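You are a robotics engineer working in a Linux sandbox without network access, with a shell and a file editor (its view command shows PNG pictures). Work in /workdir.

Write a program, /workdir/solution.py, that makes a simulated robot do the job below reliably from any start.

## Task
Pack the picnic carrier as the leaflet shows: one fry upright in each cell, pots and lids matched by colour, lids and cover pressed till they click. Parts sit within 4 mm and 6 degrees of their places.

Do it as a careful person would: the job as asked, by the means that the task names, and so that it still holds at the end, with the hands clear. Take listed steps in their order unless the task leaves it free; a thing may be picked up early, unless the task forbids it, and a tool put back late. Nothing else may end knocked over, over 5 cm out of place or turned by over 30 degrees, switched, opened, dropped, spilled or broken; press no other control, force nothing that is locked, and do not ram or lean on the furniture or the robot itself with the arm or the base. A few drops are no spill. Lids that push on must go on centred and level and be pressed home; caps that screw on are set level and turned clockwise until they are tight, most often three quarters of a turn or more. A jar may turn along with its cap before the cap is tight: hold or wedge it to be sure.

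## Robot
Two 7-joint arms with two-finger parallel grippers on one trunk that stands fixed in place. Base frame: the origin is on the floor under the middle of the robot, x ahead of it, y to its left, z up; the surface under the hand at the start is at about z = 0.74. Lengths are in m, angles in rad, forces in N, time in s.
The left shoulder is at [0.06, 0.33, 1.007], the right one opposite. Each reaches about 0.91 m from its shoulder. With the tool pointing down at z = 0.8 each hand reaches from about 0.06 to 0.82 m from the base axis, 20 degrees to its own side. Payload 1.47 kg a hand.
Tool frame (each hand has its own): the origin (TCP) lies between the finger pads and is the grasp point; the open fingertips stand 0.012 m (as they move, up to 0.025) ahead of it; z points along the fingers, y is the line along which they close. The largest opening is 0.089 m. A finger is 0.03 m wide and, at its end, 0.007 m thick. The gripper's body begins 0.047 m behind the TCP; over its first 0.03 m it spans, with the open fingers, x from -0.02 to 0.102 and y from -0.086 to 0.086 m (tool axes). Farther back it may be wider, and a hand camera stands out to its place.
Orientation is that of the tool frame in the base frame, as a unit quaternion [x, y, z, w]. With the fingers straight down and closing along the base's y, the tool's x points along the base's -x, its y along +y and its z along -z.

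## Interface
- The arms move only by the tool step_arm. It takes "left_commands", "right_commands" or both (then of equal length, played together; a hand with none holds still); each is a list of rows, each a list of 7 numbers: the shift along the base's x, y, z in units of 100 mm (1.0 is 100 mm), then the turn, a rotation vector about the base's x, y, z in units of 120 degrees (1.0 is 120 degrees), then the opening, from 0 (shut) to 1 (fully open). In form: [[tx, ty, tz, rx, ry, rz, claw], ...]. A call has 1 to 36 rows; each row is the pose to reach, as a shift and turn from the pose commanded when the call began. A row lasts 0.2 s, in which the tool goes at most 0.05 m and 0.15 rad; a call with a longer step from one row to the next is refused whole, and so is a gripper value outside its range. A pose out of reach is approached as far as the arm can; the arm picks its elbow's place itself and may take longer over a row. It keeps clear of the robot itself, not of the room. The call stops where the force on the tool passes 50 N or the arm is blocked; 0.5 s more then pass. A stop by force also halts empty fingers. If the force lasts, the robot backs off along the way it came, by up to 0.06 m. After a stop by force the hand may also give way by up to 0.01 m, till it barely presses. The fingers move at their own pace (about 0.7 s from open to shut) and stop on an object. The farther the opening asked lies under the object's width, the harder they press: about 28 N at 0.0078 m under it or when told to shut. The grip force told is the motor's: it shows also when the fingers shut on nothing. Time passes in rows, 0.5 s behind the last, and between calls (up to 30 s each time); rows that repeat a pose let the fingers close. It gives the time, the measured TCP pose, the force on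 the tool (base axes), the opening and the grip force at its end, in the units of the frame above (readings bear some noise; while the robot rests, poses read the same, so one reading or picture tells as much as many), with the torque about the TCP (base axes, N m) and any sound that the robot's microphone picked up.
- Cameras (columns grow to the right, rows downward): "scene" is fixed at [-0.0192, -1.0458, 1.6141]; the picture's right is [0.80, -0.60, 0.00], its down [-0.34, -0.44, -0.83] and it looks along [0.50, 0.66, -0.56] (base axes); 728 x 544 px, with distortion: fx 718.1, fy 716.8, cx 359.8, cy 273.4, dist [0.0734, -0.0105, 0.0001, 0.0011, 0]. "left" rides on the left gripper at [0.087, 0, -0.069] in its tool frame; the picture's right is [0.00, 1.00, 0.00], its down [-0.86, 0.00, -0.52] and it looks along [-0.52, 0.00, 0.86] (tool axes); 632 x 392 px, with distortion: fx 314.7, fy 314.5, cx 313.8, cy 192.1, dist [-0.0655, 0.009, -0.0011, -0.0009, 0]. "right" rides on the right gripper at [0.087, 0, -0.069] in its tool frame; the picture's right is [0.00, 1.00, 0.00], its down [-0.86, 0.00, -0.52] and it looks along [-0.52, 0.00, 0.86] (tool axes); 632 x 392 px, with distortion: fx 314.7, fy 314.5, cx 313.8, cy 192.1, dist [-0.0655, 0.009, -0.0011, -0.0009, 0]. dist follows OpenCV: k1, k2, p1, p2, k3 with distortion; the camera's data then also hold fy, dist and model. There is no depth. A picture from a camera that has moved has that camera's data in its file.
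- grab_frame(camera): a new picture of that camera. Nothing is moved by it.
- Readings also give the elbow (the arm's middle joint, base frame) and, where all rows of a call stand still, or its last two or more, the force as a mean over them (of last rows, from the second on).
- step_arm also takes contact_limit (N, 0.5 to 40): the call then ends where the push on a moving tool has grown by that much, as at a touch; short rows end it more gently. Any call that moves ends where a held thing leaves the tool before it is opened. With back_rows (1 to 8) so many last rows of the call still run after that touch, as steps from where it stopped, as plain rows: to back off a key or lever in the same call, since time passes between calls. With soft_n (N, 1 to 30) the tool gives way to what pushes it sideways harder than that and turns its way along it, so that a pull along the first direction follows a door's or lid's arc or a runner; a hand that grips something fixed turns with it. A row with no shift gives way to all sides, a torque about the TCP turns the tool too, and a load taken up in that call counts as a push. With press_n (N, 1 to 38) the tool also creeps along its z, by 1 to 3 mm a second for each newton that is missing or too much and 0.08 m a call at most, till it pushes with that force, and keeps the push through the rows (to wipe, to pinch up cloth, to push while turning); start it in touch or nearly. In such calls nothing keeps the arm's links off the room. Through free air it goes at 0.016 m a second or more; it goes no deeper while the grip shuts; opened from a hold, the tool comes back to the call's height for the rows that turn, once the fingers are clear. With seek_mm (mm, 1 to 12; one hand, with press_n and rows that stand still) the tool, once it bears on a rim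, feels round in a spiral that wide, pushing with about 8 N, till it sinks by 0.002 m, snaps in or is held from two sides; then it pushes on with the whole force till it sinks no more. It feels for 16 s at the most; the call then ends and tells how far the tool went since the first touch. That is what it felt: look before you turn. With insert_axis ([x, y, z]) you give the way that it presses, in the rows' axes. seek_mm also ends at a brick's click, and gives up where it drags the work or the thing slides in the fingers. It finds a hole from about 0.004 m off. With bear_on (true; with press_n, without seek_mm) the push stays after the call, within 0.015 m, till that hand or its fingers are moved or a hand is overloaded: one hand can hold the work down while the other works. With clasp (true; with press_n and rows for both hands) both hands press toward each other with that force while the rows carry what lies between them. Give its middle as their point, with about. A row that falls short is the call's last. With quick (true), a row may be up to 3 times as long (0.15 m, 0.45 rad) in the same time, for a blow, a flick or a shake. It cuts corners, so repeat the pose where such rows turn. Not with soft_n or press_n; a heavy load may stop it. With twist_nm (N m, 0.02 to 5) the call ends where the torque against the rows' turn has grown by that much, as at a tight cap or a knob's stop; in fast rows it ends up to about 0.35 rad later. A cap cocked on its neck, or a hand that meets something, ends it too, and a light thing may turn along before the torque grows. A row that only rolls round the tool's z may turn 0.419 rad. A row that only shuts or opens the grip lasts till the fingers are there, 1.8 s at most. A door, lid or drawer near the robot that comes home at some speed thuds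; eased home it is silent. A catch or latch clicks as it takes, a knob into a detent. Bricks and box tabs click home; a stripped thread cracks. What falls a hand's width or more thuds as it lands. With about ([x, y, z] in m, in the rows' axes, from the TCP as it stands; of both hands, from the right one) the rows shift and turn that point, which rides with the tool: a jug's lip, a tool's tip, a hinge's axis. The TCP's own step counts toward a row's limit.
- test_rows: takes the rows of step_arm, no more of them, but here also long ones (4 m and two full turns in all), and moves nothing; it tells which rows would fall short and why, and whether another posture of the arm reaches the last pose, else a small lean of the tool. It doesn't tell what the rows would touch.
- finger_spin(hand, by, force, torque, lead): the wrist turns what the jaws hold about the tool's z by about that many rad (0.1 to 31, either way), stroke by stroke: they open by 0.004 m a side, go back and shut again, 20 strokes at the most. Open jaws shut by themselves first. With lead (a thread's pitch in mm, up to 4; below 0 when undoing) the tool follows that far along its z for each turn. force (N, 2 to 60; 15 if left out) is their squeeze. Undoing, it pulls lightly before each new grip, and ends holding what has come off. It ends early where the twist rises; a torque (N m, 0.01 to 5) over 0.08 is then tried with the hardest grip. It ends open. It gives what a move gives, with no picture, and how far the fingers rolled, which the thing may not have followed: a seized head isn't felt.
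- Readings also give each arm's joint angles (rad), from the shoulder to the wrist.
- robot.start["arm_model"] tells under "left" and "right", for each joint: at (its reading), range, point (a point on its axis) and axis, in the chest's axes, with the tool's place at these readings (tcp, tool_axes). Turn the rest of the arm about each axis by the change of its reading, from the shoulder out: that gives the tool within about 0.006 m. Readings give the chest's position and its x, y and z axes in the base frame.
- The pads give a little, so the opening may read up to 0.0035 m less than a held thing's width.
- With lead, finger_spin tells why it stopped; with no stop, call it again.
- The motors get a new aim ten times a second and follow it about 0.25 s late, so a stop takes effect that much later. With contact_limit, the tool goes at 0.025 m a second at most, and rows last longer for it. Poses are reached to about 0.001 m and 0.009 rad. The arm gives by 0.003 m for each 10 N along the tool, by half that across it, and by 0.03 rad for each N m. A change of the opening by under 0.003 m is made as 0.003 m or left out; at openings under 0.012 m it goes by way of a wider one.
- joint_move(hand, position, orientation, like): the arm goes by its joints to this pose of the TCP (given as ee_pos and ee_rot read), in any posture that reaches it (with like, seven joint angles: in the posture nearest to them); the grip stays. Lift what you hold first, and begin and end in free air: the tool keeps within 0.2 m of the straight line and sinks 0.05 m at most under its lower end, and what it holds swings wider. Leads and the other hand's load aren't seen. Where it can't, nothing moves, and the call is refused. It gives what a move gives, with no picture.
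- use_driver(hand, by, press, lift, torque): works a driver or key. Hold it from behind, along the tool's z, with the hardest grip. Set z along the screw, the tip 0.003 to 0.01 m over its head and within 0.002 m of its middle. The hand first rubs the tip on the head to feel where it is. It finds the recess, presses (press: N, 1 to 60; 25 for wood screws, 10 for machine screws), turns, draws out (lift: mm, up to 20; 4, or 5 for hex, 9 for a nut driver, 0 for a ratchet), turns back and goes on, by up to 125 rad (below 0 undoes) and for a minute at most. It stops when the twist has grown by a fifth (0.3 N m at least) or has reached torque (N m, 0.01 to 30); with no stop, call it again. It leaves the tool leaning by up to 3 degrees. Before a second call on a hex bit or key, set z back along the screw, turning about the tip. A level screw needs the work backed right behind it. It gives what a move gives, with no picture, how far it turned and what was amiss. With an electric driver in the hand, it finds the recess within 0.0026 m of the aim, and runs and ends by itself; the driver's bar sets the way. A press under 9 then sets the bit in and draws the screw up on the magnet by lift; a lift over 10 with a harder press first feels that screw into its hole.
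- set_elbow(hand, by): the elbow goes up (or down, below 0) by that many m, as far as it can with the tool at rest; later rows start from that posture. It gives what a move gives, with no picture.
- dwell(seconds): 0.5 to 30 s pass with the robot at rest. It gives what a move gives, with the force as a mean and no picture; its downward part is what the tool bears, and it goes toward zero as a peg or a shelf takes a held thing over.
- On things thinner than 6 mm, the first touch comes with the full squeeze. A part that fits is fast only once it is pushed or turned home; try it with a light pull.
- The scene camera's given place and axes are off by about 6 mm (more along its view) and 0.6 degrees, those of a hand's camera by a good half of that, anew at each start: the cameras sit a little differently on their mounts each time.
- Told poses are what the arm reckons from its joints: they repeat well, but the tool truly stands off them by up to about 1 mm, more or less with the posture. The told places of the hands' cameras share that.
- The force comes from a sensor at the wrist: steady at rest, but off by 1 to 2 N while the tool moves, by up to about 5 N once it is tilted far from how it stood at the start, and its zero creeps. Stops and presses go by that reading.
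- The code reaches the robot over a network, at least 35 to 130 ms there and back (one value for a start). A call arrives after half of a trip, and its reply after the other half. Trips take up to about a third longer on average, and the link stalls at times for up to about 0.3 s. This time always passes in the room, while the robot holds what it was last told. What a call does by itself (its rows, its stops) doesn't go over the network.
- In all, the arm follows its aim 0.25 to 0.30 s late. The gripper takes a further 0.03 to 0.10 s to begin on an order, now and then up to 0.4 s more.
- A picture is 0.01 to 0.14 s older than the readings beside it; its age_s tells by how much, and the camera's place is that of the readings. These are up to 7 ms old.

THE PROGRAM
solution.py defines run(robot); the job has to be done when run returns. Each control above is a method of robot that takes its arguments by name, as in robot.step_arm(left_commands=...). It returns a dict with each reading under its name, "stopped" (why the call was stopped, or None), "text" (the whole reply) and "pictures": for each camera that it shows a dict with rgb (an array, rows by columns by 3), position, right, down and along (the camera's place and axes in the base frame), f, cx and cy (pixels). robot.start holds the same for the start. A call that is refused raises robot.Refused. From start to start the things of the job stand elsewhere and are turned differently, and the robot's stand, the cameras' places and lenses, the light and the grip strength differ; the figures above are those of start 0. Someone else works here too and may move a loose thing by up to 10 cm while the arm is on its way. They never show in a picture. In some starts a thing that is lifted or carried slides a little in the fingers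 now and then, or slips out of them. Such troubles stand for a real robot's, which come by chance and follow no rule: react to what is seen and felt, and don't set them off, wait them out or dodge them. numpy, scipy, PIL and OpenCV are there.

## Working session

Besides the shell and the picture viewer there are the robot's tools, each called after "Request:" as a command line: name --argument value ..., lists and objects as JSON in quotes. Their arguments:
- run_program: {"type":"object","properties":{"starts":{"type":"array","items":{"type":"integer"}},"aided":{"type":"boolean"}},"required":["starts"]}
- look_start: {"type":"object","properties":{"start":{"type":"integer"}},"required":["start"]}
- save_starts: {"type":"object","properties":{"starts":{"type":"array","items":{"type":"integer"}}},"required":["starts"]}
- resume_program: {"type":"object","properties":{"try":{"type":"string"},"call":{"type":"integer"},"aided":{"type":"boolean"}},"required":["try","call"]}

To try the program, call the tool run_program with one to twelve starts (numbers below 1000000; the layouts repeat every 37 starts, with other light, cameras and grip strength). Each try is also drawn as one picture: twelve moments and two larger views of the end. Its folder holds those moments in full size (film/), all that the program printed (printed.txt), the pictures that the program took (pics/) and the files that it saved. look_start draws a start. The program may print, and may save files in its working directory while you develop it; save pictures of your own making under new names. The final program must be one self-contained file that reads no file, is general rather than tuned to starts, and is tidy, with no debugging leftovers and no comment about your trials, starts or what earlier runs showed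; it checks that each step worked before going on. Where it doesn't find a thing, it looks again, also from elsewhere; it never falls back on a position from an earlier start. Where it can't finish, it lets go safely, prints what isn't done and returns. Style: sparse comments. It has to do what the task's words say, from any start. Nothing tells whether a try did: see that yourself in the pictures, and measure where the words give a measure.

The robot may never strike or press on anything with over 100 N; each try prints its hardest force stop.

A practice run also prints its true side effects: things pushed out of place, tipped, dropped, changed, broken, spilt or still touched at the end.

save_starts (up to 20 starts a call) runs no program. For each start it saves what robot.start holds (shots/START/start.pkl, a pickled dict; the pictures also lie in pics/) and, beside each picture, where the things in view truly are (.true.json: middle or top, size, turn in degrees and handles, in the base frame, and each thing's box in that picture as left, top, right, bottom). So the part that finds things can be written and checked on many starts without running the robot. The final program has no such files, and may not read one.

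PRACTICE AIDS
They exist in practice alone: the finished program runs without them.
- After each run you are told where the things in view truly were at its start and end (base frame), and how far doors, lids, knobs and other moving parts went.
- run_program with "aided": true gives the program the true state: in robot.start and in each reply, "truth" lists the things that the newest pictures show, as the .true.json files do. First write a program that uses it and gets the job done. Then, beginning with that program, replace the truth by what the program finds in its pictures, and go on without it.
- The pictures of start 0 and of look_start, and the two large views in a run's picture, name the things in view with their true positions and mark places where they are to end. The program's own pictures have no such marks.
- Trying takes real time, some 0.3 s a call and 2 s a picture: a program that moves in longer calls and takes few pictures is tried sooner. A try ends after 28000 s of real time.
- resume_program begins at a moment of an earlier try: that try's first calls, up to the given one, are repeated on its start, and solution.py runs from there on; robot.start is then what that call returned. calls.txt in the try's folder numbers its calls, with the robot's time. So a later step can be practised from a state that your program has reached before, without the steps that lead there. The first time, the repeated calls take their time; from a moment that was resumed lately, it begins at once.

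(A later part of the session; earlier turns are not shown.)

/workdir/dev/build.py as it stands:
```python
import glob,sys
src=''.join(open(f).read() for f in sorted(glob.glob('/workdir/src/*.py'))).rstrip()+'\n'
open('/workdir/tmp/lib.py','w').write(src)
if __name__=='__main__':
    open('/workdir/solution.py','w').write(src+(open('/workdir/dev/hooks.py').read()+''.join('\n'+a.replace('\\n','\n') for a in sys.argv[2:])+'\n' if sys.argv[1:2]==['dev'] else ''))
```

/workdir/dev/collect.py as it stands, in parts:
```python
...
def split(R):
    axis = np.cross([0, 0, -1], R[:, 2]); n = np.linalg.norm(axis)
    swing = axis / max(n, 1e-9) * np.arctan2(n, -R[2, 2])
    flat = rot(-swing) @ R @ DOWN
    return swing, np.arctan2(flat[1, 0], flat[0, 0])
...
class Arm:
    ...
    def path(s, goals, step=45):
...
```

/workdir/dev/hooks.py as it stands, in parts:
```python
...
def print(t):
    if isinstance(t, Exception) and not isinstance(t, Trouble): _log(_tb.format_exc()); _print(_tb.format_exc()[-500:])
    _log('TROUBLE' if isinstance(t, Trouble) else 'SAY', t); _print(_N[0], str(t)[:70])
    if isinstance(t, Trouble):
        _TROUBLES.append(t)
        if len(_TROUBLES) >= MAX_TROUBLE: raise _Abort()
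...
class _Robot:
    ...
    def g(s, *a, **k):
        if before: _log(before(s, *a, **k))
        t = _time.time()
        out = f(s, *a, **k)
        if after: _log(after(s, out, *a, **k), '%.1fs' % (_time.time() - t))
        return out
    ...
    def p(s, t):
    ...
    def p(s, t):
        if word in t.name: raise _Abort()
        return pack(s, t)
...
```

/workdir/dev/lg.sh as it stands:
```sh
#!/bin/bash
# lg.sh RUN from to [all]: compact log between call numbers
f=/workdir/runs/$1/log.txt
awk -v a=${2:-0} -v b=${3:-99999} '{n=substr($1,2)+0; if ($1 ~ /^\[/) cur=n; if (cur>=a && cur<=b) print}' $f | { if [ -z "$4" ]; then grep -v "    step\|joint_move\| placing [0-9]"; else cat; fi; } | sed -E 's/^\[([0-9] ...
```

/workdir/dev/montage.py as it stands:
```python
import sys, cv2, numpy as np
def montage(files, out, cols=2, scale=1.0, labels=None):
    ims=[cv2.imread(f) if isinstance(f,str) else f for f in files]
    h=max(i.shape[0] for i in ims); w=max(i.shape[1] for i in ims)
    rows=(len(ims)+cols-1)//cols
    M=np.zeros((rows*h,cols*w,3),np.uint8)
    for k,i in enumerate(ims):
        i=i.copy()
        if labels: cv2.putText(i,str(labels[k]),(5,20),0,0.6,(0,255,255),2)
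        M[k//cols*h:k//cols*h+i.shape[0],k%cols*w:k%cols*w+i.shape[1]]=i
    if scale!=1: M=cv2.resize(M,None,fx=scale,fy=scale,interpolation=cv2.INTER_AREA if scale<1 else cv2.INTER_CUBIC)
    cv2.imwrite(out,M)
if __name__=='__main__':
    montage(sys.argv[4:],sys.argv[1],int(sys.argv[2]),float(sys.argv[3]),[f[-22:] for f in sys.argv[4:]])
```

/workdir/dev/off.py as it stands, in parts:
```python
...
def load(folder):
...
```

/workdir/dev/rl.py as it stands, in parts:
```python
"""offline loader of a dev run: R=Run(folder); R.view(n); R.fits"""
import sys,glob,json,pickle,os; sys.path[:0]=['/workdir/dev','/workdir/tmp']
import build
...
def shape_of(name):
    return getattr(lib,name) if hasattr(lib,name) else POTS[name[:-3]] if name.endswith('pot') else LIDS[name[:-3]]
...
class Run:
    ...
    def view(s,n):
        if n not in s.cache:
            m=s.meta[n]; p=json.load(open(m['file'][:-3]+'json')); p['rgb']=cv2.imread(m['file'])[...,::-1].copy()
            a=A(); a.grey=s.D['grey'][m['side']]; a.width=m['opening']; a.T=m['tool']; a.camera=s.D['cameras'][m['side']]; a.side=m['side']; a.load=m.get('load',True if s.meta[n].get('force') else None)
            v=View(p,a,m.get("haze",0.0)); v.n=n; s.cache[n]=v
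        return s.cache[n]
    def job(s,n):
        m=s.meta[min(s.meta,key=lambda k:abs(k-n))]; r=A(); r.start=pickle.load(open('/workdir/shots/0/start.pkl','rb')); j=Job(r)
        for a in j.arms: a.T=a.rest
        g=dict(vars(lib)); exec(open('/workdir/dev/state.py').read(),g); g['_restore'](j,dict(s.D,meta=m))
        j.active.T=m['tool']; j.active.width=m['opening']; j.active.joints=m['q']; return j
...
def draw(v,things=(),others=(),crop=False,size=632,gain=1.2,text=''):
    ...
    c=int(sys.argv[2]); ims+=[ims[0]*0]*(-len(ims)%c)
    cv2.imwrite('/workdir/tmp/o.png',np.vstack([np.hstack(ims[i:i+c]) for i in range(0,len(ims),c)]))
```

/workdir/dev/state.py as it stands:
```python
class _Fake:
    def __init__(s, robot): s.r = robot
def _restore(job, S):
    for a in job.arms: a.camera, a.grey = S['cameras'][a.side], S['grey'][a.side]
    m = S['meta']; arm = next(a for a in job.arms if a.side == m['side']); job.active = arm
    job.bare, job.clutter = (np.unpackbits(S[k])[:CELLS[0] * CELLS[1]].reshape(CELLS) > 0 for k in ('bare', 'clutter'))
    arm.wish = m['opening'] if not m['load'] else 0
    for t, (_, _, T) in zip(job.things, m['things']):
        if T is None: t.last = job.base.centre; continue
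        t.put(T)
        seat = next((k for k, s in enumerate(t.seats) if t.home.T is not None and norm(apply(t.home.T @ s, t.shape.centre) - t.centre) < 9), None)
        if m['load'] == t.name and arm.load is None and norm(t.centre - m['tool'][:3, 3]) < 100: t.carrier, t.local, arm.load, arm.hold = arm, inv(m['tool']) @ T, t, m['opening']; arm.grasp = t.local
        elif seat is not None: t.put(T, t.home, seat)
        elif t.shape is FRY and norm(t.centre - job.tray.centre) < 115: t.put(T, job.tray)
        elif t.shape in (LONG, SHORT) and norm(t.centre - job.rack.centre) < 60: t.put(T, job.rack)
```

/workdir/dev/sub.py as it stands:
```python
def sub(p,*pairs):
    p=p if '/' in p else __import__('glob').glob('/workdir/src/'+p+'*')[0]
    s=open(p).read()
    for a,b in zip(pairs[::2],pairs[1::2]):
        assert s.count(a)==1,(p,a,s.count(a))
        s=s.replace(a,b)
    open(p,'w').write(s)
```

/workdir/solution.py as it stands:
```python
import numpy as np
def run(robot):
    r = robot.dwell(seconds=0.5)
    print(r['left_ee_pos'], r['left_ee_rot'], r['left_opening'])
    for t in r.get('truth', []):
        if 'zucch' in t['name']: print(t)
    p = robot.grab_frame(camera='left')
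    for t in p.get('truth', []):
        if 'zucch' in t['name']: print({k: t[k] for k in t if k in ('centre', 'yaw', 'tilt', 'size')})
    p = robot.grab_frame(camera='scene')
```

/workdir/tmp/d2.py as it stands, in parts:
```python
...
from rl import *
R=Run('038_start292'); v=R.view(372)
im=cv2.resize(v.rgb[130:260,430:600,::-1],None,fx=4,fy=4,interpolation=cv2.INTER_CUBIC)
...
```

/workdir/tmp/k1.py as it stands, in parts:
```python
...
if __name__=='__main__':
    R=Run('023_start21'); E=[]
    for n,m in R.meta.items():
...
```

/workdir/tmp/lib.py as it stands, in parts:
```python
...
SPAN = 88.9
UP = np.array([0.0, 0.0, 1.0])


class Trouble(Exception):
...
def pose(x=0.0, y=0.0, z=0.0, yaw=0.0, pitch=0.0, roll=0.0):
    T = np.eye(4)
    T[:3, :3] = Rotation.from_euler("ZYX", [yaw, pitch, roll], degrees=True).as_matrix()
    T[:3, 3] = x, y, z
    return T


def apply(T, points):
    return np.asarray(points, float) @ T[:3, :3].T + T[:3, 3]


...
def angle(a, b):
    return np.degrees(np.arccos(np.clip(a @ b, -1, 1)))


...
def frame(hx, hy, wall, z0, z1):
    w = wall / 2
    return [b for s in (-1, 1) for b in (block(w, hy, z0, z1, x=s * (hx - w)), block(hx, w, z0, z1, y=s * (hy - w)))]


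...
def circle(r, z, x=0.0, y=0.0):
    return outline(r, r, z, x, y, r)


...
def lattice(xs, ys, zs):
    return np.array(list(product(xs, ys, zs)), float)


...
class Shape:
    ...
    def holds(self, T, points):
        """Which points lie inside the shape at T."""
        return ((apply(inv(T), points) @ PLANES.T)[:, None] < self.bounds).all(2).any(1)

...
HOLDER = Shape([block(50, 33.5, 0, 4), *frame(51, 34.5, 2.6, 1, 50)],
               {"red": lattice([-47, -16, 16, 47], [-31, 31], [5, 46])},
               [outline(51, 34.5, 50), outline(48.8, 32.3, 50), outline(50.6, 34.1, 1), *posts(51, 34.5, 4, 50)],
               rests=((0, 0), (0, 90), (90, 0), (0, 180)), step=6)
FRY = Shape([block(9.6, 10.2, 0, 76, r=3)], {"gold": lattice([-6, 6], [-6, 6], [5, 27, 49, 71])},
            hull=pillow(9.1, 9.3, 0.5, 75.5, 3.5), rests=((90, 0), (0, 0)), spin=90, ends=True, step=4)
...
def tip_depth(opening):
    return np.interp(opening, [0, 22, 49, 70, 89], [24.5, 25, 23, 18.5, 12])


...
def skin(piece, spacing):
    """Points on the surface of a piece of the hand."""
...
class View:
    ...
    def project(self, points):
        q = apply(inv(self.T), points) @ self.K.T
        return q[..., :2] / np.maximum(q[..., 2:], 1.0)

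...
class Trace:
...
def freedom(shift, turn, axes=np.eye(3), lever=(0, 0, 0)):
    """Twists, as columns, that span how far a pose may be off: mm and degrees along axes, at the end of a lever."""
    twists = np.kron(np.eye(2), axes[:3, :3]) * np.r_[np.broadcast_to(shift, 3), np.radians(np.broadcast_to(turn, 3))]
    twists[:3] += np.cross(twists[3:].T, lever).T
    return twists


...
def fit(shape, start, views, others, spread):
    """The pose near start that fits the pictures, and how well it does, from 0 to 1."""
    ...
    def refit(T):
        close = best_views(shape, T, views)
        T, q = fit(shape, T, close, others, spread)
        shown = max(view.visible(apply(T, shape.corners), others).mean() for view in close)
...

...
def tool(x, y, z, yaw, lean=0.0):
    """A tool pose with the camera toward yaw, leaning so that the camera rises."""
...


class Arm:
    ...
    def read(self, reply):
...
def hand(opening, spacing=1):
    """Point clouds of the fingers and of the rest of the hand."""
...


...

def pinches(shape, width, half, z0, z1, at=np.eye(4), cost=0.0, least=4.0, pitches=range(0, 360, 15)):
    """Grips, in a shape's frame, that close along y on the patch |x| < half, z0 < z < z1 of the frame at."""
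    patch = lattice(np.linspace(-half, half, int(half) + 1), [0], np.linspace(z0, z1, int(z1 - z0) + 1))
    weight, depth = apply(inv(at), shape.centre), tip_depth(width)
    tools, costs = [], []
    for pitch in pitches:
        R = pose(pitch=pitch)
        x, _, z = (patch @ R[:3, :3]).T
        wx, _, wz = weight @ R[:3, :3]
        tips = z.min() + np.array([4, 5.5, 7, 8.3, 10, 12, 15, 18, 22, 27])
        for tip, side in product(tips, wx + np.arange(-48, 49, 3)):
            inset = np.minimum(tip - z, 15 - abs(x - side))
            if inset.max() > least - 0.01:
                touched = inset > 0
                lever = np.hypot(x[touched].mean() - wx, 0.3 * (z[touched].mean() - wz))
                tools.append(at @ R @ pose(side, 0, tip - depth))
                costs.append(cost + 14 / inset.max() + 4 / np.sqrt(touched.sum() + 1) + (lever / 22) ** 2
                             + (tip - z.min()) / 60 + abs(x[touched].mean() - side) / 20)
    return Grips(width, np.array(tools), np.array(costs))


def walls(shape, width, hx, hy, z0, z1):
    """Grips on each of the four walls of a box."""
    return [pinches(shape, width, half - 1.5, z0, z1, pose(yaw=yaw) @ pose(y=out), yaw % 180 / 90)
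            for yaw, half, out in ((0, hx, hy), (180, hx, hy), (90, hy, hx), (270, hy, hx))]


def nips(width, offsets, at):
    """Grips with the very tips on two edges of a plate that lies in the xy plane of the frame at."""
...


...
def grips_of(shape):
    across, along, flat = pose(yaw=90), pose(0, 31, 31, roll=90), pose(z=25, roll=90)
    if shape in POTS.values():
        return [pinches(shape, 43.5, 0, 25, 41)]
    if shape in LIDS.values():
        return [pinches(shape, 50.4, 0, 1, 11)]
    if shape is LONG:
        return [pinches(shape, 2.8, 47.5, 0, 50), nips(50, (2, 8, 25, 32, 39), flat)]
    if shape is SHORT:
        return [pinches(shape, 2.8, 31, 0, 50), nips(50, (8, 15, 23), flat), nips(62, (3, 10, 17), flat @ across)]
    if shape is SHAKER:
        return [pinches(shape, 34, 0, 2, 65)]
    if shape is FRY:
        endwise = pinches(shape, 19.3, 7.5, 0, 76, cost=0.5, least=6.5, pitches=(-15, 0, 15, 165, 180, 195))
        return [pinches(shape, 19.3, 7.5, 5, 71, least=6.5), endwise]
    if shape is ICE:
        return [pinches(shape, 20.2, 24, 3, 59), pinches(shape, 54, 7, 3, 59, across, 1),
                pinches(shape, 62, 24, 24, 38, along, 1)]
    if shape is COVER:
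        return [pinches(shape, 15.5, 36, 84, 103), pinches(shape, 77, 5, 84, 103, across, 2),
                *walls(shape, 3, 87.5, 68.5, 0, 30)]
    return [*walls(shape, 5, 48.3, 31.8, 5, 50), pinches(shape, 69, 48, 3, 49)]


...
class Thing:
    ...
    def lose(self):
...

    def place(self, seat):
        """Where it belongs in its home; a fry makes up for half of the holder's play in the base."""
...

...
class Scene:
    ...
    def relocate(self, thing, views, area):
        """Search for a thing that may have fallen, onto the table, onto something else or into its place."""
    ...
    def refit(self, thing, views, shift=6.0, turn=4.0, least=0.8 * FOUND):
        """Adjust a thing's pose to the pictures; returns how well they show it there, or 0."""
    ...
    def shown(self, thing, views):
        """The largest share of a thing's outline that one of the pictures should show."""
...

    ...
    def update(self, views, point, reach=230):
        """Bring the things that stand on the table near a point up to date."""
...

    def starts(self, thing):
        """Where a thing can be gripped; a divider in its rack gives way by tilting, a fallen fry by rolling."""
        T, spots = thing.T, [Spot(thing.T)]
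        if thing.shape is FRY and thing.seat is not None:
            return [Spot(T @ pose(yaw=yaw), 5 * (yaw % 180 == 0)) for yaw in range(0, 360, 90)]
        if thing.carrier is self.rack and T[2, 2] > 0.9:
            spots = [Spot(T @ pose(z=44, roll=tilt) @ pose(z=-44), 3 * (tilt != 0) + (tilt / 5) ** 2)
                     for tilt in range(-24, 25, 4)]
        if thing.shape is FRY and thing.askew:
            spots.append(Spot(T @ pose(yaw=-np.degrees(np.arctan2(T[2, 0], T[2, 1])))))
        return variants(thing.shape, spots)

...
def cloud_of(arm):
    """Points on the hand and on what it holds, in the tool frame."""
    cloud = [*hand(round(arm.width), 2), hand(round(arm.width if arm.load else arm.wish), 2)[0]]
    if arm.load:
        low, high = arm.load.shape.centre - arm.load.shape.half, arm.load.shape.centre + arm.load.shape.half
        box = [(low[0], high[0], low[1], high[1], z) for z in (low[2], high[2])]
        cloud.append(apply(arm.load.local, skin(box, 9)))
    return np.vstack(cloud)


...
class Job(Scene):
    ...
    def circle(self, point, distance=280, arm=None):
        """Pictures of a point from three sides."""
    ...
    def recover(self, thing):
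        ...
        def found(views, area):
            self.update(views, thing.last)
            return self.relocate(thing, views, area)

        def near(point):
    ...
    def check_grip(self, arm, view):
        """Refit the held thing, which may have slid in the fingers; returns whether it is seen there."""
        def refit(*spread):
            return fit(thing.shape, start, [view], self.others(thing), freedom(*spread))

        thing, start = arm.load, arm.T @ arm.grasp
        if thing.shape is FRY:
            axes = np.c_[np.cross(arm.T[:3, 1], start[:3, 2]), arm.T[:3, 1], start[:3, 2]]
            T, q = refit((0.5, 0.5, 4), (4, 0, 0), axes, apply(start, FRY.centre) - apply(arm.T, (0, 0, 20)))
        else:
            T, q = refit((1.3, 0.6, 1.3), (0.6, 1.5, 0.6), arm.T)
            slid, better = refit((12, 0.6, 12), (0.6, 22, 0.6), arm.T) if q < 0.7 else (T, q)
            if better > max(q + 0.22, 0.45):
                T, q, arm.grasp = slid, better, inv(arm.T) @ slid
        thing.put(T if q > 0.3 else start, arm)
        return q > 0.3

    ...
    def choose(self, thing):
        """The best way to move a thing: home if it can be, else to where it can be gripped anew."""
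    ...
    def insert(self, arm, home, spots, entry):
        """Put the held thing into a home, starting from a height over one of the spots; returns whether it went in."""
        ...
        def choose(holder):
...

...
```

```bash
cd /workdir && cat > tmp/p1.py <<'E'
import sys; sys.path.insert(0,'/workdir/dev')
from rl import *
ims=[]
for run,n0 in [('035_start209',445),('035_start209',638),('022_start130',445),('023_start21',365),('036_start243',471),('038_start292',374),('036_start243',500),('038_start277',400),('038_start263',470),('038_start280',500)]:
    R=Run(run); f=[f for f in R.fits if f['who']=='grip' and f['n']<=n0 and f['shape']=='FRY'][-1]; v=R.view(f['n']); v.shade=0.6
    others=[(shape_of(s),T) for s,T in f['others']]; L=inv(v.tool)@f['T']
    out=[]
    for a in range(-40,41,8):
        T=v.tool@pose(z=19)@pose(pitch=a)@pose(z=-19)@L
        axes=np.c_[np.cross(v.tool[:3,1],T[:3,2]),v.tool[:3,1],T[:3,2]]
        U,q=fit(FRY,T,[v],others,freedom((0.5,0.5,2),(4,0,0),axes,apply(T,FRY.centre)-apply(v.tool,(0,0,20))))
        out.append(q)
    print(run,f['n'],'c',apply(L,FRY.centre),' '.join('%2d'%(q*100) for q in out))
    im=draw(v,[(FRY,f['T'])],others,size=632*2)[40:640,500:756]; cv2.putText(im,run[9:]+':%d'%f['n'],(4,14),0,.5,(0,0,255)); ims.append(im)
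cv2.imwrite('tmp/o.png',cv2.resize(np.vstack([np.hstack(ims[:5]),np.hstack(ims[5:])]),None,fx=.9,fy=.9))
E
time python tmp/p1.py
```

```text
035_start209 444 c [ 5.6  0.  47.5] 39 41 43 42 47 33 22 16 25 24 21
035_start209 637 c [-6.  0. 56.] 12 14 20 39 38 45 60 58 47 45 45
022_start130 444 c [15.4 -0.  43.2] 41 50 47 55 47 47 37 34 33 31 32
023_start21 363 c [ 5.5  0.  50.5] 23 27 32 33 43 46 47 55 36 31 27
036_start243 469 c [11.8  0.  49.1] 29 44 44 57 40 31 34 26 25 29 28
038_start292 372 c [18.   0.  41.6] 46 53 43 41 42 41 43 35 35 19 19
036_start243 499 c [-21.1  -0.   37.7]  7 18 31 34 43 51 46 28 25 23 40
038_start277 390 c [15.   0.  35.9] 42 42 49 51 51 58 53 42 45 45 43
038_start263 454 c [12.   0.  50.3] 37 40 46 50 62 68 38 39 36 34 32
038_start280 492 c [ 8.8  0.  50.4] 34 36 35 34 52 60 49 39 37 34 31
real	0m5.773s
user	0m5.894s
sys	0m0.203s
```

View /workdir/tmp/o.png

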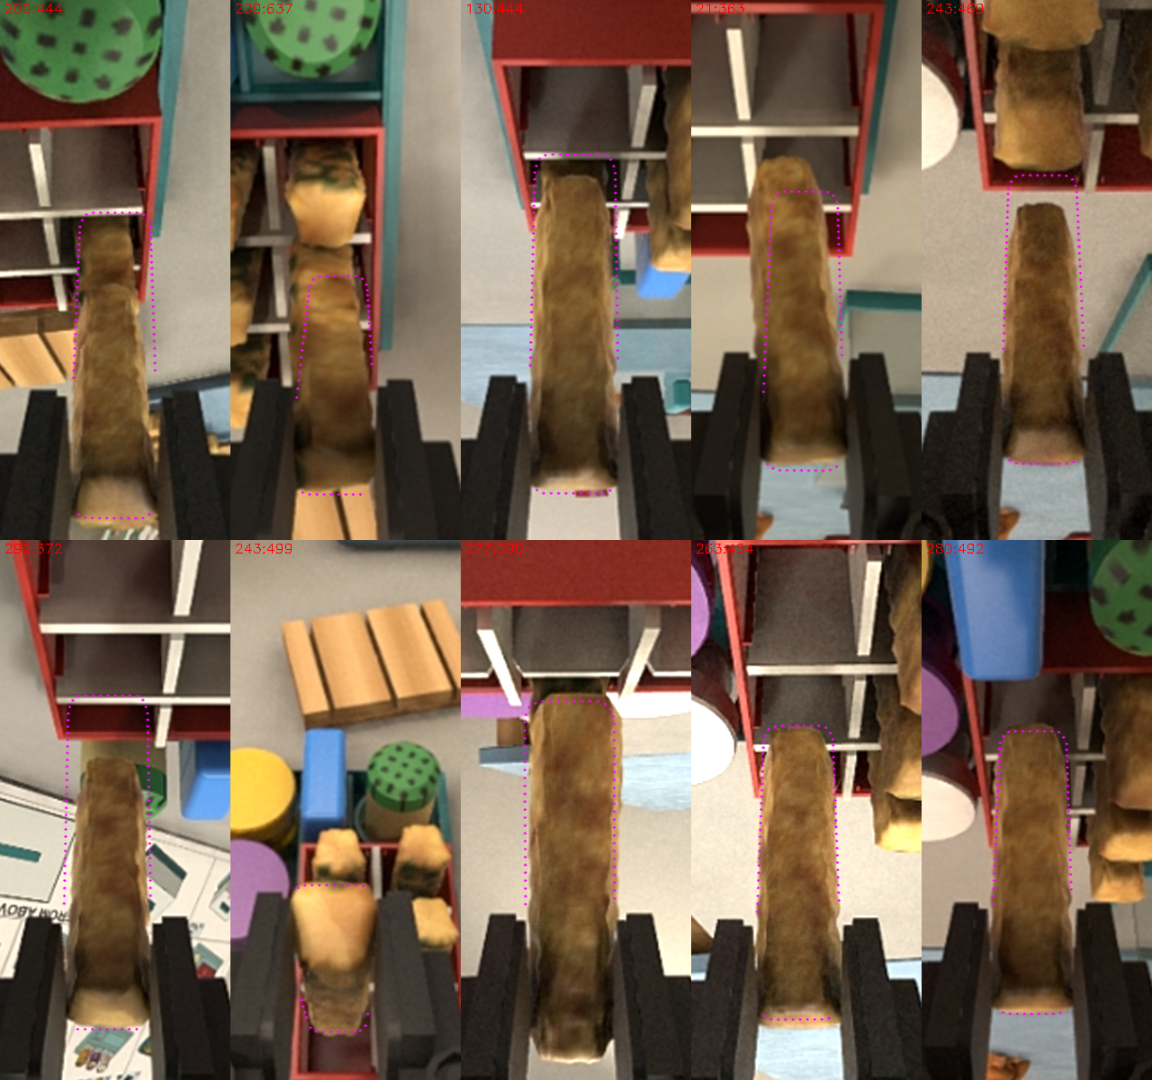

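```bash
cd /workdir && python - <<'E'
import sys; sys.path.insert(0,'dev')
from sub import sub
sub('60', '''    """Points on the hand and on what it holds, in the tool frame."""
    cloud = [*hand(round(arm.width), 2), hand(round(arm.width if arm.load else arm.wish), 2)[0]]
    if arm.load:
        low, high = arm.load.shape.centre - arm.load.shape.half, arm.load.shape.centre + arm.load.shape.half
        box = [(low[0], high[0], low[1], high[1], z) for z in (low[2], high[2])]
        cloud.append(apply(arm.load.local, skin(box, 9)))
''','''    """Points on the hand and on what it holds, in the tool frame; a load held off its middle may swing down."""
    cloud = [*hand(round(arm.width), 2), hand(round(arm.width if arm.load else arm.wish), 2)[0]]
    if arm.load:
        low, high = arm.load.shape.centre - arm.load.shape.half, arm.load.shape.centre + arm.load.shape.half
        box = apply(arm.load.local, skin([(low[0], high[0], low[1], high[1], z) for z in (low[2], high[2])], 9))
        up = arm.T[2, :3]
        cloud += [box, box - up * abs(np.cross(box.mean(0) - PADS, up)[1])]
''',
'''apply(arm.T, (0, 0, 20)))''','''apply(arm.T, PADS))''',
'''            self.update(views, thing.last)
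            return self.relocate(thing, views, area)
''','''            self.update(views, thing.last)
            return [self.relocate(lost, views, area) for lost in (thing, *self.off_tray(views))][0]
''')
sub('10','UP = np.array([0.0, 0.0, 1.0])\n','UP = np.array([0.0, 0.0, 1.0])\nPADS = 20 * UP\n')
sub('50','''    def starts(self, thing):
''','''    def off_tray(self, views):
        """Lose the fries that the pictures should show on the tray but do not; returns them."""
        gone = [fry for fry in self.fries
                if fry.carrier is self.tray and self.shown(fry, views) > 0.7 and not self.refit(fry, views)]
        for fry in gone:
            fry.lose()
        return gone

    def starts(self, thing):
''')
sub('40','cost=0.0, least=4.0, pitches=range(0, 360, 15)):','cost=0.0, least=4.0, deep=0.0, pitches=range(0, 360, 15)):',
'15, 18, 22, 27])','15, 18, 22, 27, 33])',
'''                             + (tip - z.min()) / 60 + abs(x[touched].mean() - side) / 20)
''','''                             + (tip - z.min()) / 60 + abs(x[touched].mean() - side) / 20
                             + max(deep - 2 * (tip - z[touched].mean()), 0) / 4)
''',
'pose(y=out), yaw % 180 / 90)','pose(y=out), yaw % 180 / 90, deep=20)',
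'pinches(shape, 2.8, 47.5, 0, 50), nips','pinches(shape, 2.8, 47.5, 0, 50, deep=24), nips',
'''        return [pinches(shape, 2.8, 31, 0, 50), nips(50, (8, 15, 23), flat), nips(62, (3, 10, 17), flat @ across)]
''','''        return [pinches(shape, 2.8, 31, 0, 50, deep=18), nips(50, (8, 15, 23), flat),
                nips(62, (3, 10, 17), flat @ across)]
''')
E
python dev/build.py; awk 'length>120' solution.py; cat > tmp/q1.py <<'E'
import sys,time,re; sys.path.insert(0,'/workdir/dev')
from rl import *
def depth(sh,L,w):
    tip=tip_depth(w); g=lattice(np.arange(-15,15.1,1),[0],tip-np.arange(0,45,.5)); ins=sh.holds(L,g)|sh.holds(L,g+(0,w/2-1.2,0))|sh.holds(L,g-(0,w/2-1.2,0))
    return (tip-g[ins,2]).max() if ins.any() else 0
for run in sys.argv[1:]:
    R=Run(run); log=open(R.folder+'/log.txt').read(); out=[]
    for m in re.finditer(r'\[(\d+) \d+s\] PACK (holder|long divider|short divider)',log):
        n=min(k for k in R.meta if k>int(m[1])); j=R.job(n)
        t=[t for t in j.parts if t.name==m[2] and t.seat is None][0]; t0=time.time()
        try: p=j.choose(t)
        except Exception as e: out.append('%s ERR'%m[2][:5]); continue
        L=inv(p.pick.tool)@p.pick.spot.pose
        out.append('%s c%.1f d%.0f ln%.0f/%.0f %s %.0fs'%(m[2][:2],p.cost,depth(t.shape,L,p.width),angle(p.pick.tool[:3,2],-UP),angle(p.place.tool[:3,2],-UP),'drop%d'%p.place.spot.drop if p.place.spot.seat is not None else 'PARK',time.time()-t0))
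    print(run[9:],' | '.join(out))
E
(python tmp/q1.py 038_start{277,262,271,287,263,280} > tmp/a.txt & python tmp/q1.py 038_start{266,295,283,291,292,282} > tmp/b.txt; wait); cat tmp/a.txt tmp/b.txt; grep -h "plan .* w 3 " runs/038*/log.txt | grep -o "drop [0-9]*" | sort | uniq -c
```

```text
277 ho c5.5 d26 ln30/30 drop0 2s | lo c2.8 d28 ln15/15 drop0 1s | sh c3.3 d19 ln15/15 drop18 1s | sh c2.8 d14 ln0/0 drop18 1s
262 ho c1.8 d22 ln0/0 drop0 0s | lo c2.4 d26 ln15/15 drop0 1s
271 ho c4.0 d26 ln15/15 drop0 0s | lo c4.6 d30 ln30/30 drop0 0s | sh c2.8 d14 ln0/0 drop18 1s | sh c2.7 d14 ln0/0 drop18 1s
287 ho c1.7 d22 ln0/0 drop0 0s | lo c4.5 d30 ln15/15 drop0 0s | sh c3.3 d19 ln15/15 drop18 0s | sh c2.7 d14 ln0/0 drop18 0s
263 ho c2.4 d26 ln15/15 drop0 0s | lo c2.8 d26 ln15/15 drop0 0s | sh c2.9 d14 ln0/0 drop18 0s | sh c2.9 d14 ln0/0 drop18 0s
280 ho c2.7 d26 ln15/15 drop0 0s | lo c1.6 d26 ln0/0 drop0 0s | sh c2.9 d14 ln0/0 drop18 1s | sh c2.9 d14 ln0/0 drop18 0s
266 ho c2.0 d22 ln0/0 drop0 2s | lo c23.8 d26 ln25/15 drop0 1s | sh c12.7 d22 ln19/15 drop18 1s | sh c8.1 d20 ln16/15 drop18 0s
295 ho c1.6 d22 ln0/0 drop0 0s | lo c13.2 d26 ln12/0 drop0 0s | sh c7.9 d14 ln4/0 drop18 0s | sh c2.8 d14 ln0/0 drop18 0s
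283 ho c1.8 d22 ln0/0 drop0 0s | lo c6.1 d26 ln4/0 drop0 0s | sh c2.9 d14 ln0/0 drop18 0s | sh c3.0 d14 ln0/0 drop18 0s
291 ho c1.8 d22 ln0/0 drop0 0s | lo c2.8 d26 ln15/15 drop0 0s | sh c2.7 d14 ln0/0 drop18 1s | sh c2.9 d14 ln0/0 drop18 1s
292 ho c2.8 d22 ln0/0 drop0 0s | lo c3.5 d26 ln0/0 drop0 0s | sh c2.9 d14 ln0/0 drop18 0s | sh c2.9 d14 ln0/0 drop18 0s
282 ho c2.3 d22 ln0/0 drop0 0s | lo c3.1 d26 ln15/15 drop0 0s | sh c3.0 d14 ln0/0 drop18 0s | sh c2.9 d14 ln0/0 drop18 0s
     24 drop 0
     44 drop 14
      2 drop 18
```

```bash
cd /workdir && cat > tmp/d3.py <<'E'
import sys; sys.path.insert(0,'/workdir/dev')
from rl import *
R=Run('038_start262'); ims=[]
for n in 274,304,307,310:
    v=R.view(n); T=[T for _,sh,T in R.meta[n]['things'] if sh=='HOLDER'][0]
    al=v.project(apply(T,HOLDER.corners)); c=(al.max(0)+al.min(0))/2; h=np.ptp(al,axis=0).max()/2*1.05; k=480/(2*h); o=c-h
    im=cv2.warpAffine(v.rgb[...,::-1].copy(),np.array([[k,0,-o[0]*k],[0,k,-o[1]*k]]),(480,480),flags=cv2.INTER_CUBIC); im=(255*(im/255)**.6).astype(np.uint8)
    for z in 4,19,34,49:
        for p in (v.project(apply(T,[(x,y,z) for x in (-24,24) for y in (-32,32)]+[(x,8,z) for x in (-48.5,48.5)]))-o)*k: cv2.circle(im,tuple(p.astype(int).tolist()),2,(255,255,0),-1)
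    ims.append(im)
cv2.imwrite('tmp/o.png',np.vstack([np.hstack(ims[:2]),np.hstack(ims[2:])]))
E
python tmp/d3.py
```

```text
(no output)
```

View /workdir/tmp/o.png

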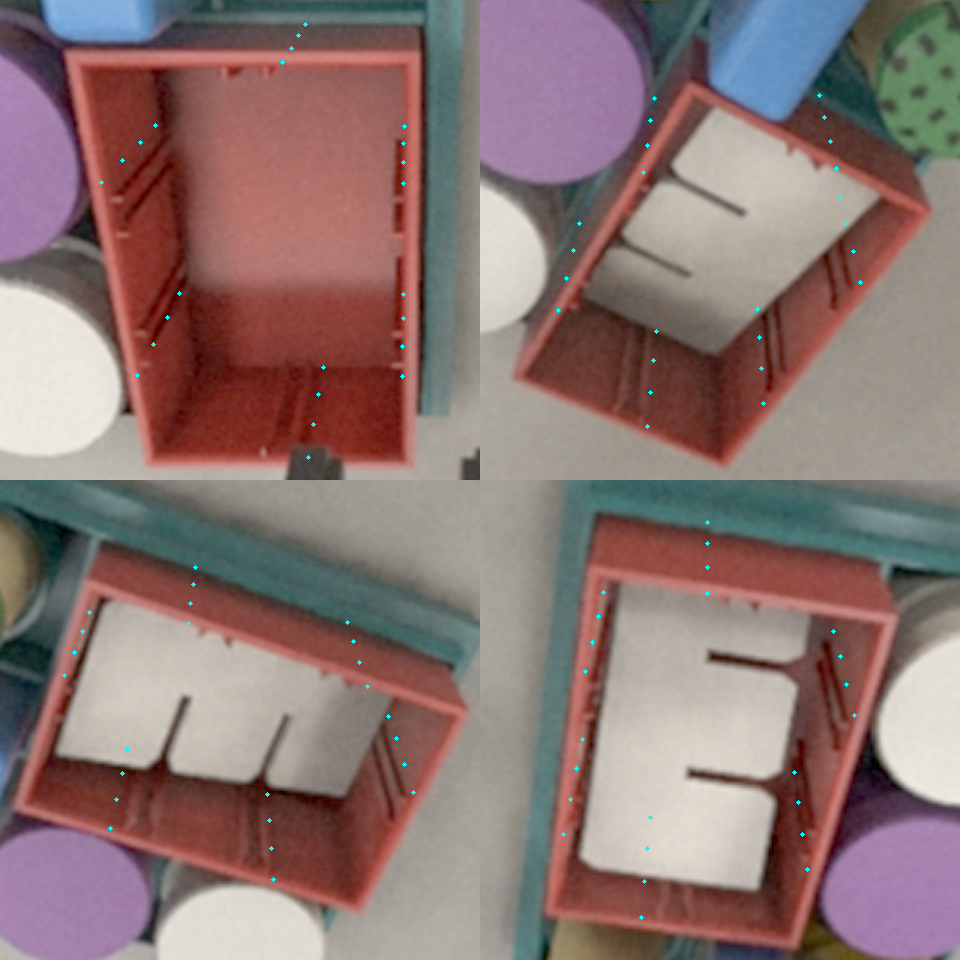

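```bash
cd /workdir && python - <<'E'
import sys; sys.path.insert(0,'dev')
from sub import sub
sub('50','56, [10, 14, 18])','56, [14, 18, 22])')
E
python dev/build.py; (python tmp/q1.py 038_start{277,287} > tmp/a.txt & python tmp/q1.py 038_start{266,295} > tmp/b.txt; wait); cat tmp/a.txt tmp/b.txt; python dev/res.py 038_start292 425 'MAX_TROUBLE=8; UNTIL("cover")'; cat dev/state.py
```

```text
277 ho c5.5 d26 ln30/30 drop0 3s | lo c2.8 d28 ln15/15 drop0 1s | sh c3.0 d19 ln15/15 drop18 1s | sh c2.3 d18 ln0/0 drop22 0s
287 ho c1.7 d22 ln0/0 drop0 0s | lo c4.5 d30 ln15/15 drop0 0s | sh c2.9 d19 ln15/15 drop18 1s | sh c2.2 d18 ln0/0 drop22 0s
266 ho c2.0 d22 ln0/0 drop0 3s | lo c23.8 d26 ln25/15 drop0 1s | sh c12.3 d18 ln12/0 drop22 1s | sh c7.7 d20 ln16/15 drop18 0s
295 ho c1.6 d22 ln0/0 drop0 0s | lo c13.2 d26 ln12/0 drop0 0s | sh c7.4 d18 ln4/0 drop22 0s | sh c2.3 d18 ln0/0 drop22 0s
resume at call 424 left None
class _Fake:
    def __init__(s, robot): s.r = robot
def _restore(job, S):
    for a in job.arms: a.camera, a.grey = S['cameras'][a.side], S['grey'][a.side]
    m = S['meta']; arm = next(a for a in job.arms if a.side == m['side']); job.active = arm
    job.bare, job.clutter = (np.unpackbits(S[k])[:CELLS[0] * CELLS[1]].reshape(CELLS) > 0 for k in ('bare', 'clutter'))
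    arm.wish = m['opening'] if not m['load'] else 0
    for t, (_, _, T) in zip(job.things, m['things']):
        if T is None: t.last = job.base.centre; continue
        t.put(T)
        seat = next((k for k, s in enumerate(t.seats) if t.home.T is not None and norm(apply(t.home.T @ s, t.shape.centre) - t.centre) < 9), None)
        if m['load'] == t.name and arm.load is None and norm(t.centre - m['tool'][:3, 3]) < 100: t.carrier, t.local, arm.load, arm.hold = arm, inv(m['tool']) @ T, t, m['opening']; arm.grasp = t.local
        elif seat is not None: t.put(T, t.home, seat)
        elif t.shape is FRY and norm(t.centre - job.tray.centre) < 115: t.put(T, job.tray)
        elif t.shape in (LONG, SHORT) and norm(t.centre - job.rack.centre) < 60: t.put(T, job.rack)
```

Request:
resume_program --try "038_start292" --call 424

```text
start 292: the program ran to its end; ended at 1630 s after 392 calls; force stops 0; side effects: none; picture: runs/040_start292/film.png
truly, at the start (base frame, m): carrier base middle [0.685, 0.094, 0.754], turned 53.0 degrees; mayonnaise pot middle [0.643, -0.157, 0.761], turned -105.0 degrees; horseradish pot middle [0.66, -0.328, 0.761], turned -109.0 degrees; mustard pot middle [0.637, -0.063, 0.761], turned -88.0 degrees; ice pack middle [0.565, 0.451, 0.771], turned -27.0 degrees; parmesan shaker middle [0.597, -0.225, 0.773], turned 172.0 degrees; fry holder middle [0.591, 0.293, 0.765], turned 151.0 degrees; long divider middle [0.772, 0.274, 0.771], turned -91.0 degrees; short divider middle [0.732, 0.275, 0.771], turned -91.0 degrees; short divider middle [0.692, 0.276, 0.771], turned -91.0 degrees; zucchini fry middle [0.689, 0.521, 0.762], turned -81.0 degrees; zucchini fry middle [0.693, 0.48, 0.762], turned -88.0 degrees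; zucchini fry middle [0.697, 0.43, 0.762], turned -82.0 degrees; zucchini fry middle [0.796, 0.535, 0.762], turned -86.0 degrees; zucchini fry middle [0.801, 0.485, 0.762], turned -80.0 degrees; zucchini fry middle [0.805, 0.442, 0.762], turned -84.0 degrees
truly, at the end (base frame, m): carrier base middle [0.6, -0.03, 0.754], turned 39.0 degrees; mustard pot middle [0.62, 0.034, 0.767], turned -34.0 degrees; ice pack middle [0.645, 0.0, 0.777], turned -141.0 degrees; parmesan shaker middle [0.667, -0.027, 0.779], turned 178.0 degrees; fry holder middle [0.594, -0.071, 0.771], turned 40.0 degrees; long divider middle [0.593, -0.071, 0.775], turned -140.0 degrees; short divider middle [0.607, -0.061, 0.775], turned -50.0 degrees; short divider middle [0.581, -0.081, 0.775], turned -50.0 degrees; zucchini fry middle [0.604, -0.081, 0.788], turned 130.0 degrees; zucchini fry middle [0.583, -0.057, 0.788], turned -51.0 degrees; zucchini fry middle [0.557, -0.079, 0.788], turned 40.0 degrees; zucchini fry middle [0.579, -0.104, 0.788], turned -141.0 degrees; zucchini fry middle [0.63, -0.061, 0.788], turned 130.0 degrees; zucchini fry middle [0.608, -0.036, 0.788], turned -52.0 degrees; white pot lid middle [0.535, -0.035, 0.786], turned 70.0 degrees; purple pot lid middle [0.578, -0.001, 0.786], turned -141.0 degrees
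427 the fry is not where it was
442 no grip on the fry
577 the fry left the fingers
681 the fry left the fingers
699 no grip on the fry
721 the fry left the fingers
```

```bash
cd /workdir && dev/lg.sh 040_start292 0 9999 | grep -v "refit\|search\|descend\|end misfit\|took\|insert" | cut -c1-175 | head -70
```

```text
424 DRAWN base (601.8 -28.6 740.1 yaw 39.0 tilt 0.0)
424 STRAIGHT True astray [False]
424 PACK fry (653.8 478.5 762.1 yaw 1.4 tilt 90.0)
424 plan left cost 8.1 w 19 pick[2.3 lean 45 bear -13 slack 252 open 34] place[3.3 lean -45 bear -100 slack 58 open 28 seat 2 drop 0]
427 TROUBLE the fry is not where it was
428 RECOVER fry
438 RECOVERED (639.7 380.2 749.5 yaw 1.1 tilt 90.0)
438 DRAG fry (639.7 380.2 749.5 yaw 1.1 tilt 90.0)
442 TROUBLE no grip on the fry
443 RECOVER fry
453 RECOVERED (626.4 382.4 749.1 yaw 93.2 tilt 90.9)
453 plan left cost 11.7 w 19 pick[6.7 lean 59 bear -7 slack 293 open 34] place[1.8 lean -30 bear -100 slack 59 open 28 seat 2 drop 0]
467 plan left cost 11.2 w 19 pick[5.6 lean 60 bear -7 slack 295 open 28] place[2.0 lean -30 bear -100 slack 59 open 28 seat 2 drop 0]
477 grip FRY q 0.58 d [-0.1 0.4 -0.2] r [-0.7 0 0.4] 
480 grip FRY q 0.52 d [-0.1 0.4 -0.2] r [-0.7 0 0.4] 
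486 inspect fry 1.00 local (-32.4 -16.6 4.0 yaw -106.0 tilt 0.0) 
486 PACKED fry True
486 plan left cost 2.0 w 19 pick[0.2 lean -0 bear 63 slack 45 open 34] place[0.0 lean -0 bear -15 slack 72 open 28 seat 1 drop 0]
497 plan left cost 2.0 w 19 pick[0.2 lean -0 bear 63 slack 45 open 34] place[0.0 lean 0 bear -15 slack 72 open 28 seat 1 drop 0]
506 grip FRY q 0.62 d [0 0.1 0.5] r [-0.3 0 0] 
509 grip FRY q 0.64 d [0 0.1 0.4] r [-0.3 0 0] 
511 PACK fry (584.8 -56.1 750.0 yaw -141.0 tilt 0.0)
515 inspect fry 1.00 local (0.5 16.8 4.0 yaw 178.4 tilt 0.0) 
515 PACKED fry True
515 PACK fry (585.0 -55.9 750.1 yaw -142.5 tilt 0.0)
517 inspect fry 1.00 local (0.5 16.8 4.0 yaw 178.4 tilt 0.0) 
517 PACKED fry True
517 STRAIGHT True astray [False]
517 PACK fry (646.3 361.0 749.6 yaw 119.6 tilt 90.0)
517 plan left cost 10.1 w 19 pick[2.9 lean 45 bear -5 slack 270 open 34] place[3.9 lean -45 bear -99 slack 58 open 28 seat 2 drop 8]
521 plan left cost 9.4 w 19 pick[2.9 lean 45 bear -5 slack 274 open 34] place[3.6 lean -45 bear -99 slack 58 open 28 seat 2 drop 4]
531 grip FRY q 0.54 d [0.5 -0.1 0.5] 
534 grip FRY q 0.52 d [0.5 0.5 0.5] r [-0.7 0 0.7] 
541 inspect fry 1.00 local (-32.9 -18.9 4.0 yaw -100.5 tilt 0.0) 
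541 PACKED fry True
541 plan left cost 3.0 w 19 pick[0.2 lean -0 bear 69 slack 42 open 34] place[1.0 lean 0 bear 78 slack 77 open 28 seat 3 drop 0]
549 plan left cost 3.0 w 19 pick[0.2 lean -0 bear 69 slack 43 open 34] place[1.0 lean 0 bear 79 slack 77 open 28 seat 3 drop 0]
558 grip FRY q 0.76 d [0 0.3 -1.2] r [-0.7 0 0] 
560 PACK fry (559.1 -77.3 750.1 yaw -50.9 tilt 0.0)
564 inspect fry 1.00 local (-34.0 16.6 4.0 yaw -90.5 tilt 0.0) 
564 PACKED fry True
564 PACK fry (558.4 -77.8 750.0 yaw -51.5 tilt 0.0)
566 inspect fry 1.00 local (-34.0 16.6 4.0 yaw -90.5 tilt 0.0) 
566 PACKED fry True
566 STRAIGHT True astray [False]
566 PACK fry (756.8 532.8 762.0 yaw -6.2 tilt 90.0)
566 plan left cost 11.9 w 19 pick[4.0 lean 60 bear -12 slack 155 open 34] place[4.3 lean -30 bear -100 slack 59 open 24 seat 2 drop 8]
571 plan left cost 11.7 w 19 pick[3.9 lean 45 bear -13 slack 146 open 28] place[4.6 lean -45 bear -105 slack 61 open 28 seat 4 drop 8]
577 TROUBLE the fry left the fingers
578 RECOVER fry
588 RECOVERED (820.8 528.7 759.0 yaw -123.3 tilt 89.1)
588 plan left cost 16.0 w 19 pick[3.5 lean 29 bear -25 slack 105 open 28] place[8.5 lean -60 bear -99 slack 50 open 28 seat 2 drop 8]
589 test: left hand would fall short: row 20, 21, 22, 23, 24, 25, 26, 27 (row 20: joint 7 at its end (1 is at the shoulder); short by 0.01 m and 1.065 rad; another postur
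590 plan left cost 20.0 w 19 pick[3.5 lean 29 bear -25 slack 105 open 28] place[12.5 lean -60 bear -99 slack 50 open 28 seat 2 drop 8]
591 test: left hand would fall short: row 20, 21, 22, 23, 24, 25, 26, 27 (row 20: joint 7 at its end (1 is at the shoulder); short by 0.01 m and 1.065 rad; another postur
592 plan left cost 10.3 w 19 pick[3.7 lean 44 bear -24 slack 117 open 34] place[3.7 lean -45 bear -132 slack 43 open 28 seat None drop 0.0] PARK (600.0 -250.0 816.0 yaw 1
593 test: left hand would fall short: row 18, 25, 26, 27 (row 18: joint 7 at its end (1 is at the shoulder); short by 0.01 m and 0.873 rad; another posture of the arm rea
594 plan left cost 4.2 w 19 pick[0.5 lean 14 bear -24 slack 51 open 34] place[0.9 lean 15 bear 2 slack 21 open 28 seat None drop 0.0] PARK (626.9 -276.9 749.6 yaw 135.0 t
608 plan left cost 3.7 w 19 pick[0.2 lean 15 bear -25 slack 56 open 34] place[0.5 lean 15 bear 2 slack 24 open 28 seat None drop 0.0] PARK (626.9 -276.9 749.6 yaw -45.0 t
618 plan right cost 11.2 w 19 pick[2.4 lean 45 bear -57 slack 266 open 34] place[4.5 lean -45 bear -72 slack 69 open 28 seat 2 drop 8]
625 plan right cost 10.1 w 19 pick[2.3 lean 45 bear -59 slack 260 open 34] place[4.3 lean -45 bear -72 slack 69 open 28 seat 2 drop 8]
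634 grip FRY q 0.58 d [0.4 0.7 0.4] r [-0.9 0 0.9] 
637 grip FRY q 0.65 d [0.5 0.7 0.4] r [-0.9 0 0.9] 
643 inspect fry 1.00 local (-32.8 -16.1 4.0 yaw 88.4 tilt 0.0) 
643 PACKED fry True
643 STRAIGHT True astray [False]
643 PACK fry (762.9 480.9 762.1 yaw 139.0 tilt 90.0)
643 plan left cost 11.9 w 19 pick[3.9 lean 45 bear -2 slack 155 open 28] place[4.0 lean -45 bear -105 slack 60 open 28 seat 4 drop 8]
649 plan left cost 12.2 w 19 pick[4.9 lean 45 bear -2 slack 156 open 24] place[4.0 lean -45 bear -105 slack 60 open 28 seat 4 drop 8]
659 grip FRY q 0.65 d [1.3 -0.8 1.3] r [1 0 -1] 
```

```bash
cd /workdir && for r in "571 577" "668 681" "712 721"; do dev/lg.sh 040_start292 $r all | grep -v "refit\|search" | cut -c1-175 | tail -9; echo; done; python - <<'E'
import glob,re,collections
S=collections.Counter(); ex=[]
for r in sorted(glob.glob('/workdir/runs/03[0568]*')+glob.glob('/workdir/runs/02[23]*')):
    try: L=open(r+'/log.txt').read()
    except: continue
    for m in re.finditer(r'\[(\d+) \d+s\] TROUBLE the (.*) left the fingers',L):
        S[m[2].split()[-1]]+=1
        if 'fry' in m[2]: 
            pl=re.findall(r'plan (.*)',L[:m.start()])[-1]; tk=re.findall(r'\[(\d+) \d+s\]   took w ([\d.]+)',L[:m.start()])[-1]
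            ex.append('%s %s +%d w%s %s'%(r[14:],m[1],int(m[1])-int(tk[0]),tk[1],re.sub(r'bear -?\d+ slack \d+ |cost |open ','',pl)[:90]))
    S['runs']+=1
print(S); print('\n'.join(ex))
E
```

```text
573 step l 7 [747.2 532.8 827.1] F [1.0, 0.3, 0.5] w 0.0281 q [-0.7 0.8 0.4 1.8 0.1 -0.1 -0.5] 
574 step l 15 [746.2 532.8 776] F [0.3, 0.5, 0.5] w 0.0281 q [-0.7 0.9 0.4 1.8 0.1 -0.2 -0.6] 
574 descend short 0.1
575 step l 2 [746.2 532.7 776.1] F [0.4, 0.6, 0.3] w 0.0199 q [-0.6 0.9 0.4 1.8 0.1 -0.2 -0.6] 
575 took w 19.9 q [-0.6 0.9 0.4 1.8 0.1 -0.2 -0.6]
576 step l 5 [746.2 532.5 791.8] F [0.7, 0.8, 0.0] w 0.0199 q [-0.6 0.9 0.4 1.8 0.1 -0.2 -0.5] 
576 placing 4.6 lean -45 bear -105 slack 61 seat 4 drop 8
577 step l 5 [746.1 532 821.8] F [0.9, 0.4, 0.3] w 0.0 q [-0.6 0.8 0.4 1.8 0.1 -0.2 -0.5] stopped in row 5 (left hand): the held thing left the tool; the commanded pose i
577 TROUBLE the fry left the fingers

677 step l 12 [754.2 436.8 778.5] F [1.2, 0.4, 0.7] w 0.0277 q [0.1 0.8 -0.2 1.6 2 0.1 -1.9] 
677 descend short 0.4
678 step l 2 [754.1 436.8 778.4] F [1.0, 0.4, 1.0] w 0.0183 q [0.1 0.8 -0.2 1.6 2 0.1 -1.9] 
678 took w 18.3 q [0.1 0.8 -0.2 1.6 2 0.1 -1.9]
679 step l 5 [754.4 436.4 793.7] F [1.6, 0.3, 0.2] w 0.0183 q [0.1 0.8 -0.2 1.6 2 0 -1.8] 
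679 placing 5.6 lean -45 bear -106 slack 94 seat 5 drop 8
680 step l 5 [754.3 436.7 826.8] F [1.0, 0.5, 0.3] w 0.0183 q [0.1 0.7 -0.1 1.6 1.7 0 -1.6] 
681 step l 22 [726.5 353 843.7] F [1.5, 0.1, 1.1] w 0.0 q [0.4 0.7 -0.2 1.8 1.5 -0.1 -1.7] stopped in row 6 (left hand): the held thing left the tool; the commanded pose 
681 TROUBLE the fry left the fingers

717 step l 11 [755.6 367 769.8] F [1.1, -0.1, 0.8] w 0.0343 q [0 0.8 0 1.9 0.2 -0.4 -0.2] 
717 descend short -0.0
718 step l 2 [755.1 367.2 769.8] F [1.2, -0.2, 0.7] w 0.0203 q [0 0.8 0 1.9 0.2 -0.3 -0.2] 
718 took w 20.3 q [0 0.8 0 1.9 0.2 -0.3 -0.2]
719 step l 5 [754.7 366.9 785.8] F [1.2, -0.1, 0.3] w 0.0203 q [0 0.8 0 1.9 0.2 -0.3 -0.2] 
719 placing 2.5 lean -45 bear 105 slack 44 seat None drop 0.0
720 step l 4 [755.1 367.1 792.5] F [1.2, -0.4, 0.4] w 0.0203 q [0 0.8 0 1.9 0.2 -0.3 -0.2] 
721 step l 22 [740.7 156.9 818.7] F [1.9, -0.2, 0.5] w 0.0 q [0 0.9 0.2 1.2 0.7 1 1.1] stopped in row 22 (left hand): the held thing left the tool; the commanded pose is 
721 TROUBLE the fry left the fingers

Counter({'runs': 67, 'fry': 9, 'pack': 3, 'divider': 3, 'pot': 3, 'holder': 3, 'lid': 2})
022_start121 462 +3 w20.0 left 11.0 w 19 pick[3.9 lean 45 28] place[3.8 lean -45 28 seat 0 drop 8] 1.1s
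030_start152 467 +2 w19.9 left 9.8 w 19 pick[2.3 lean 45 34] place[4.0 lean -45 28 seat 0 drop 8] 0.8s
030_start181 372 +3 w20.2 left 8.1 w 19 pick[2.3 lean 45 34] place[3.3 lean -45 28 seat 2 drop 0] 0.6s
035_start206 463 +1 w17.1 left 11.3 w 19 pick[4.0 lean 60 34] place[3.8 lean -30 28 seat 2 drop 8] 1.9s
035_start206 645 +2 w17.1 left 16.1 w 19 pick[3.9 lean 45 28] place[8.4 lean -45 28 seat 5 drop 8] 0.2s
035_start217 468 +1 w19.2 left 15.1 w 19 pick[4.9 lean 45 24] place[6.4 lean -45 24 seat 5 drop 8] 0.5s
036_start243 474 +11 w19.9 left 12.5 w 19 pick[5.6 lean 60 28] place[4.0 lean -30 28 seat 4 drop 8] 0.9s
036_start254 423 +3 w19.2 left 13.2 w 19 pick[5.9 lean 45 28] place[3.7 lean -45 28 seat 1 drop 8] 0.8s
038_start283 423 +2 w18.3 left 9.0 w 19 pick[4.6 lean -0 24] place[1.0 lean -0 28 seat 3 drop 0] 1.7s
```

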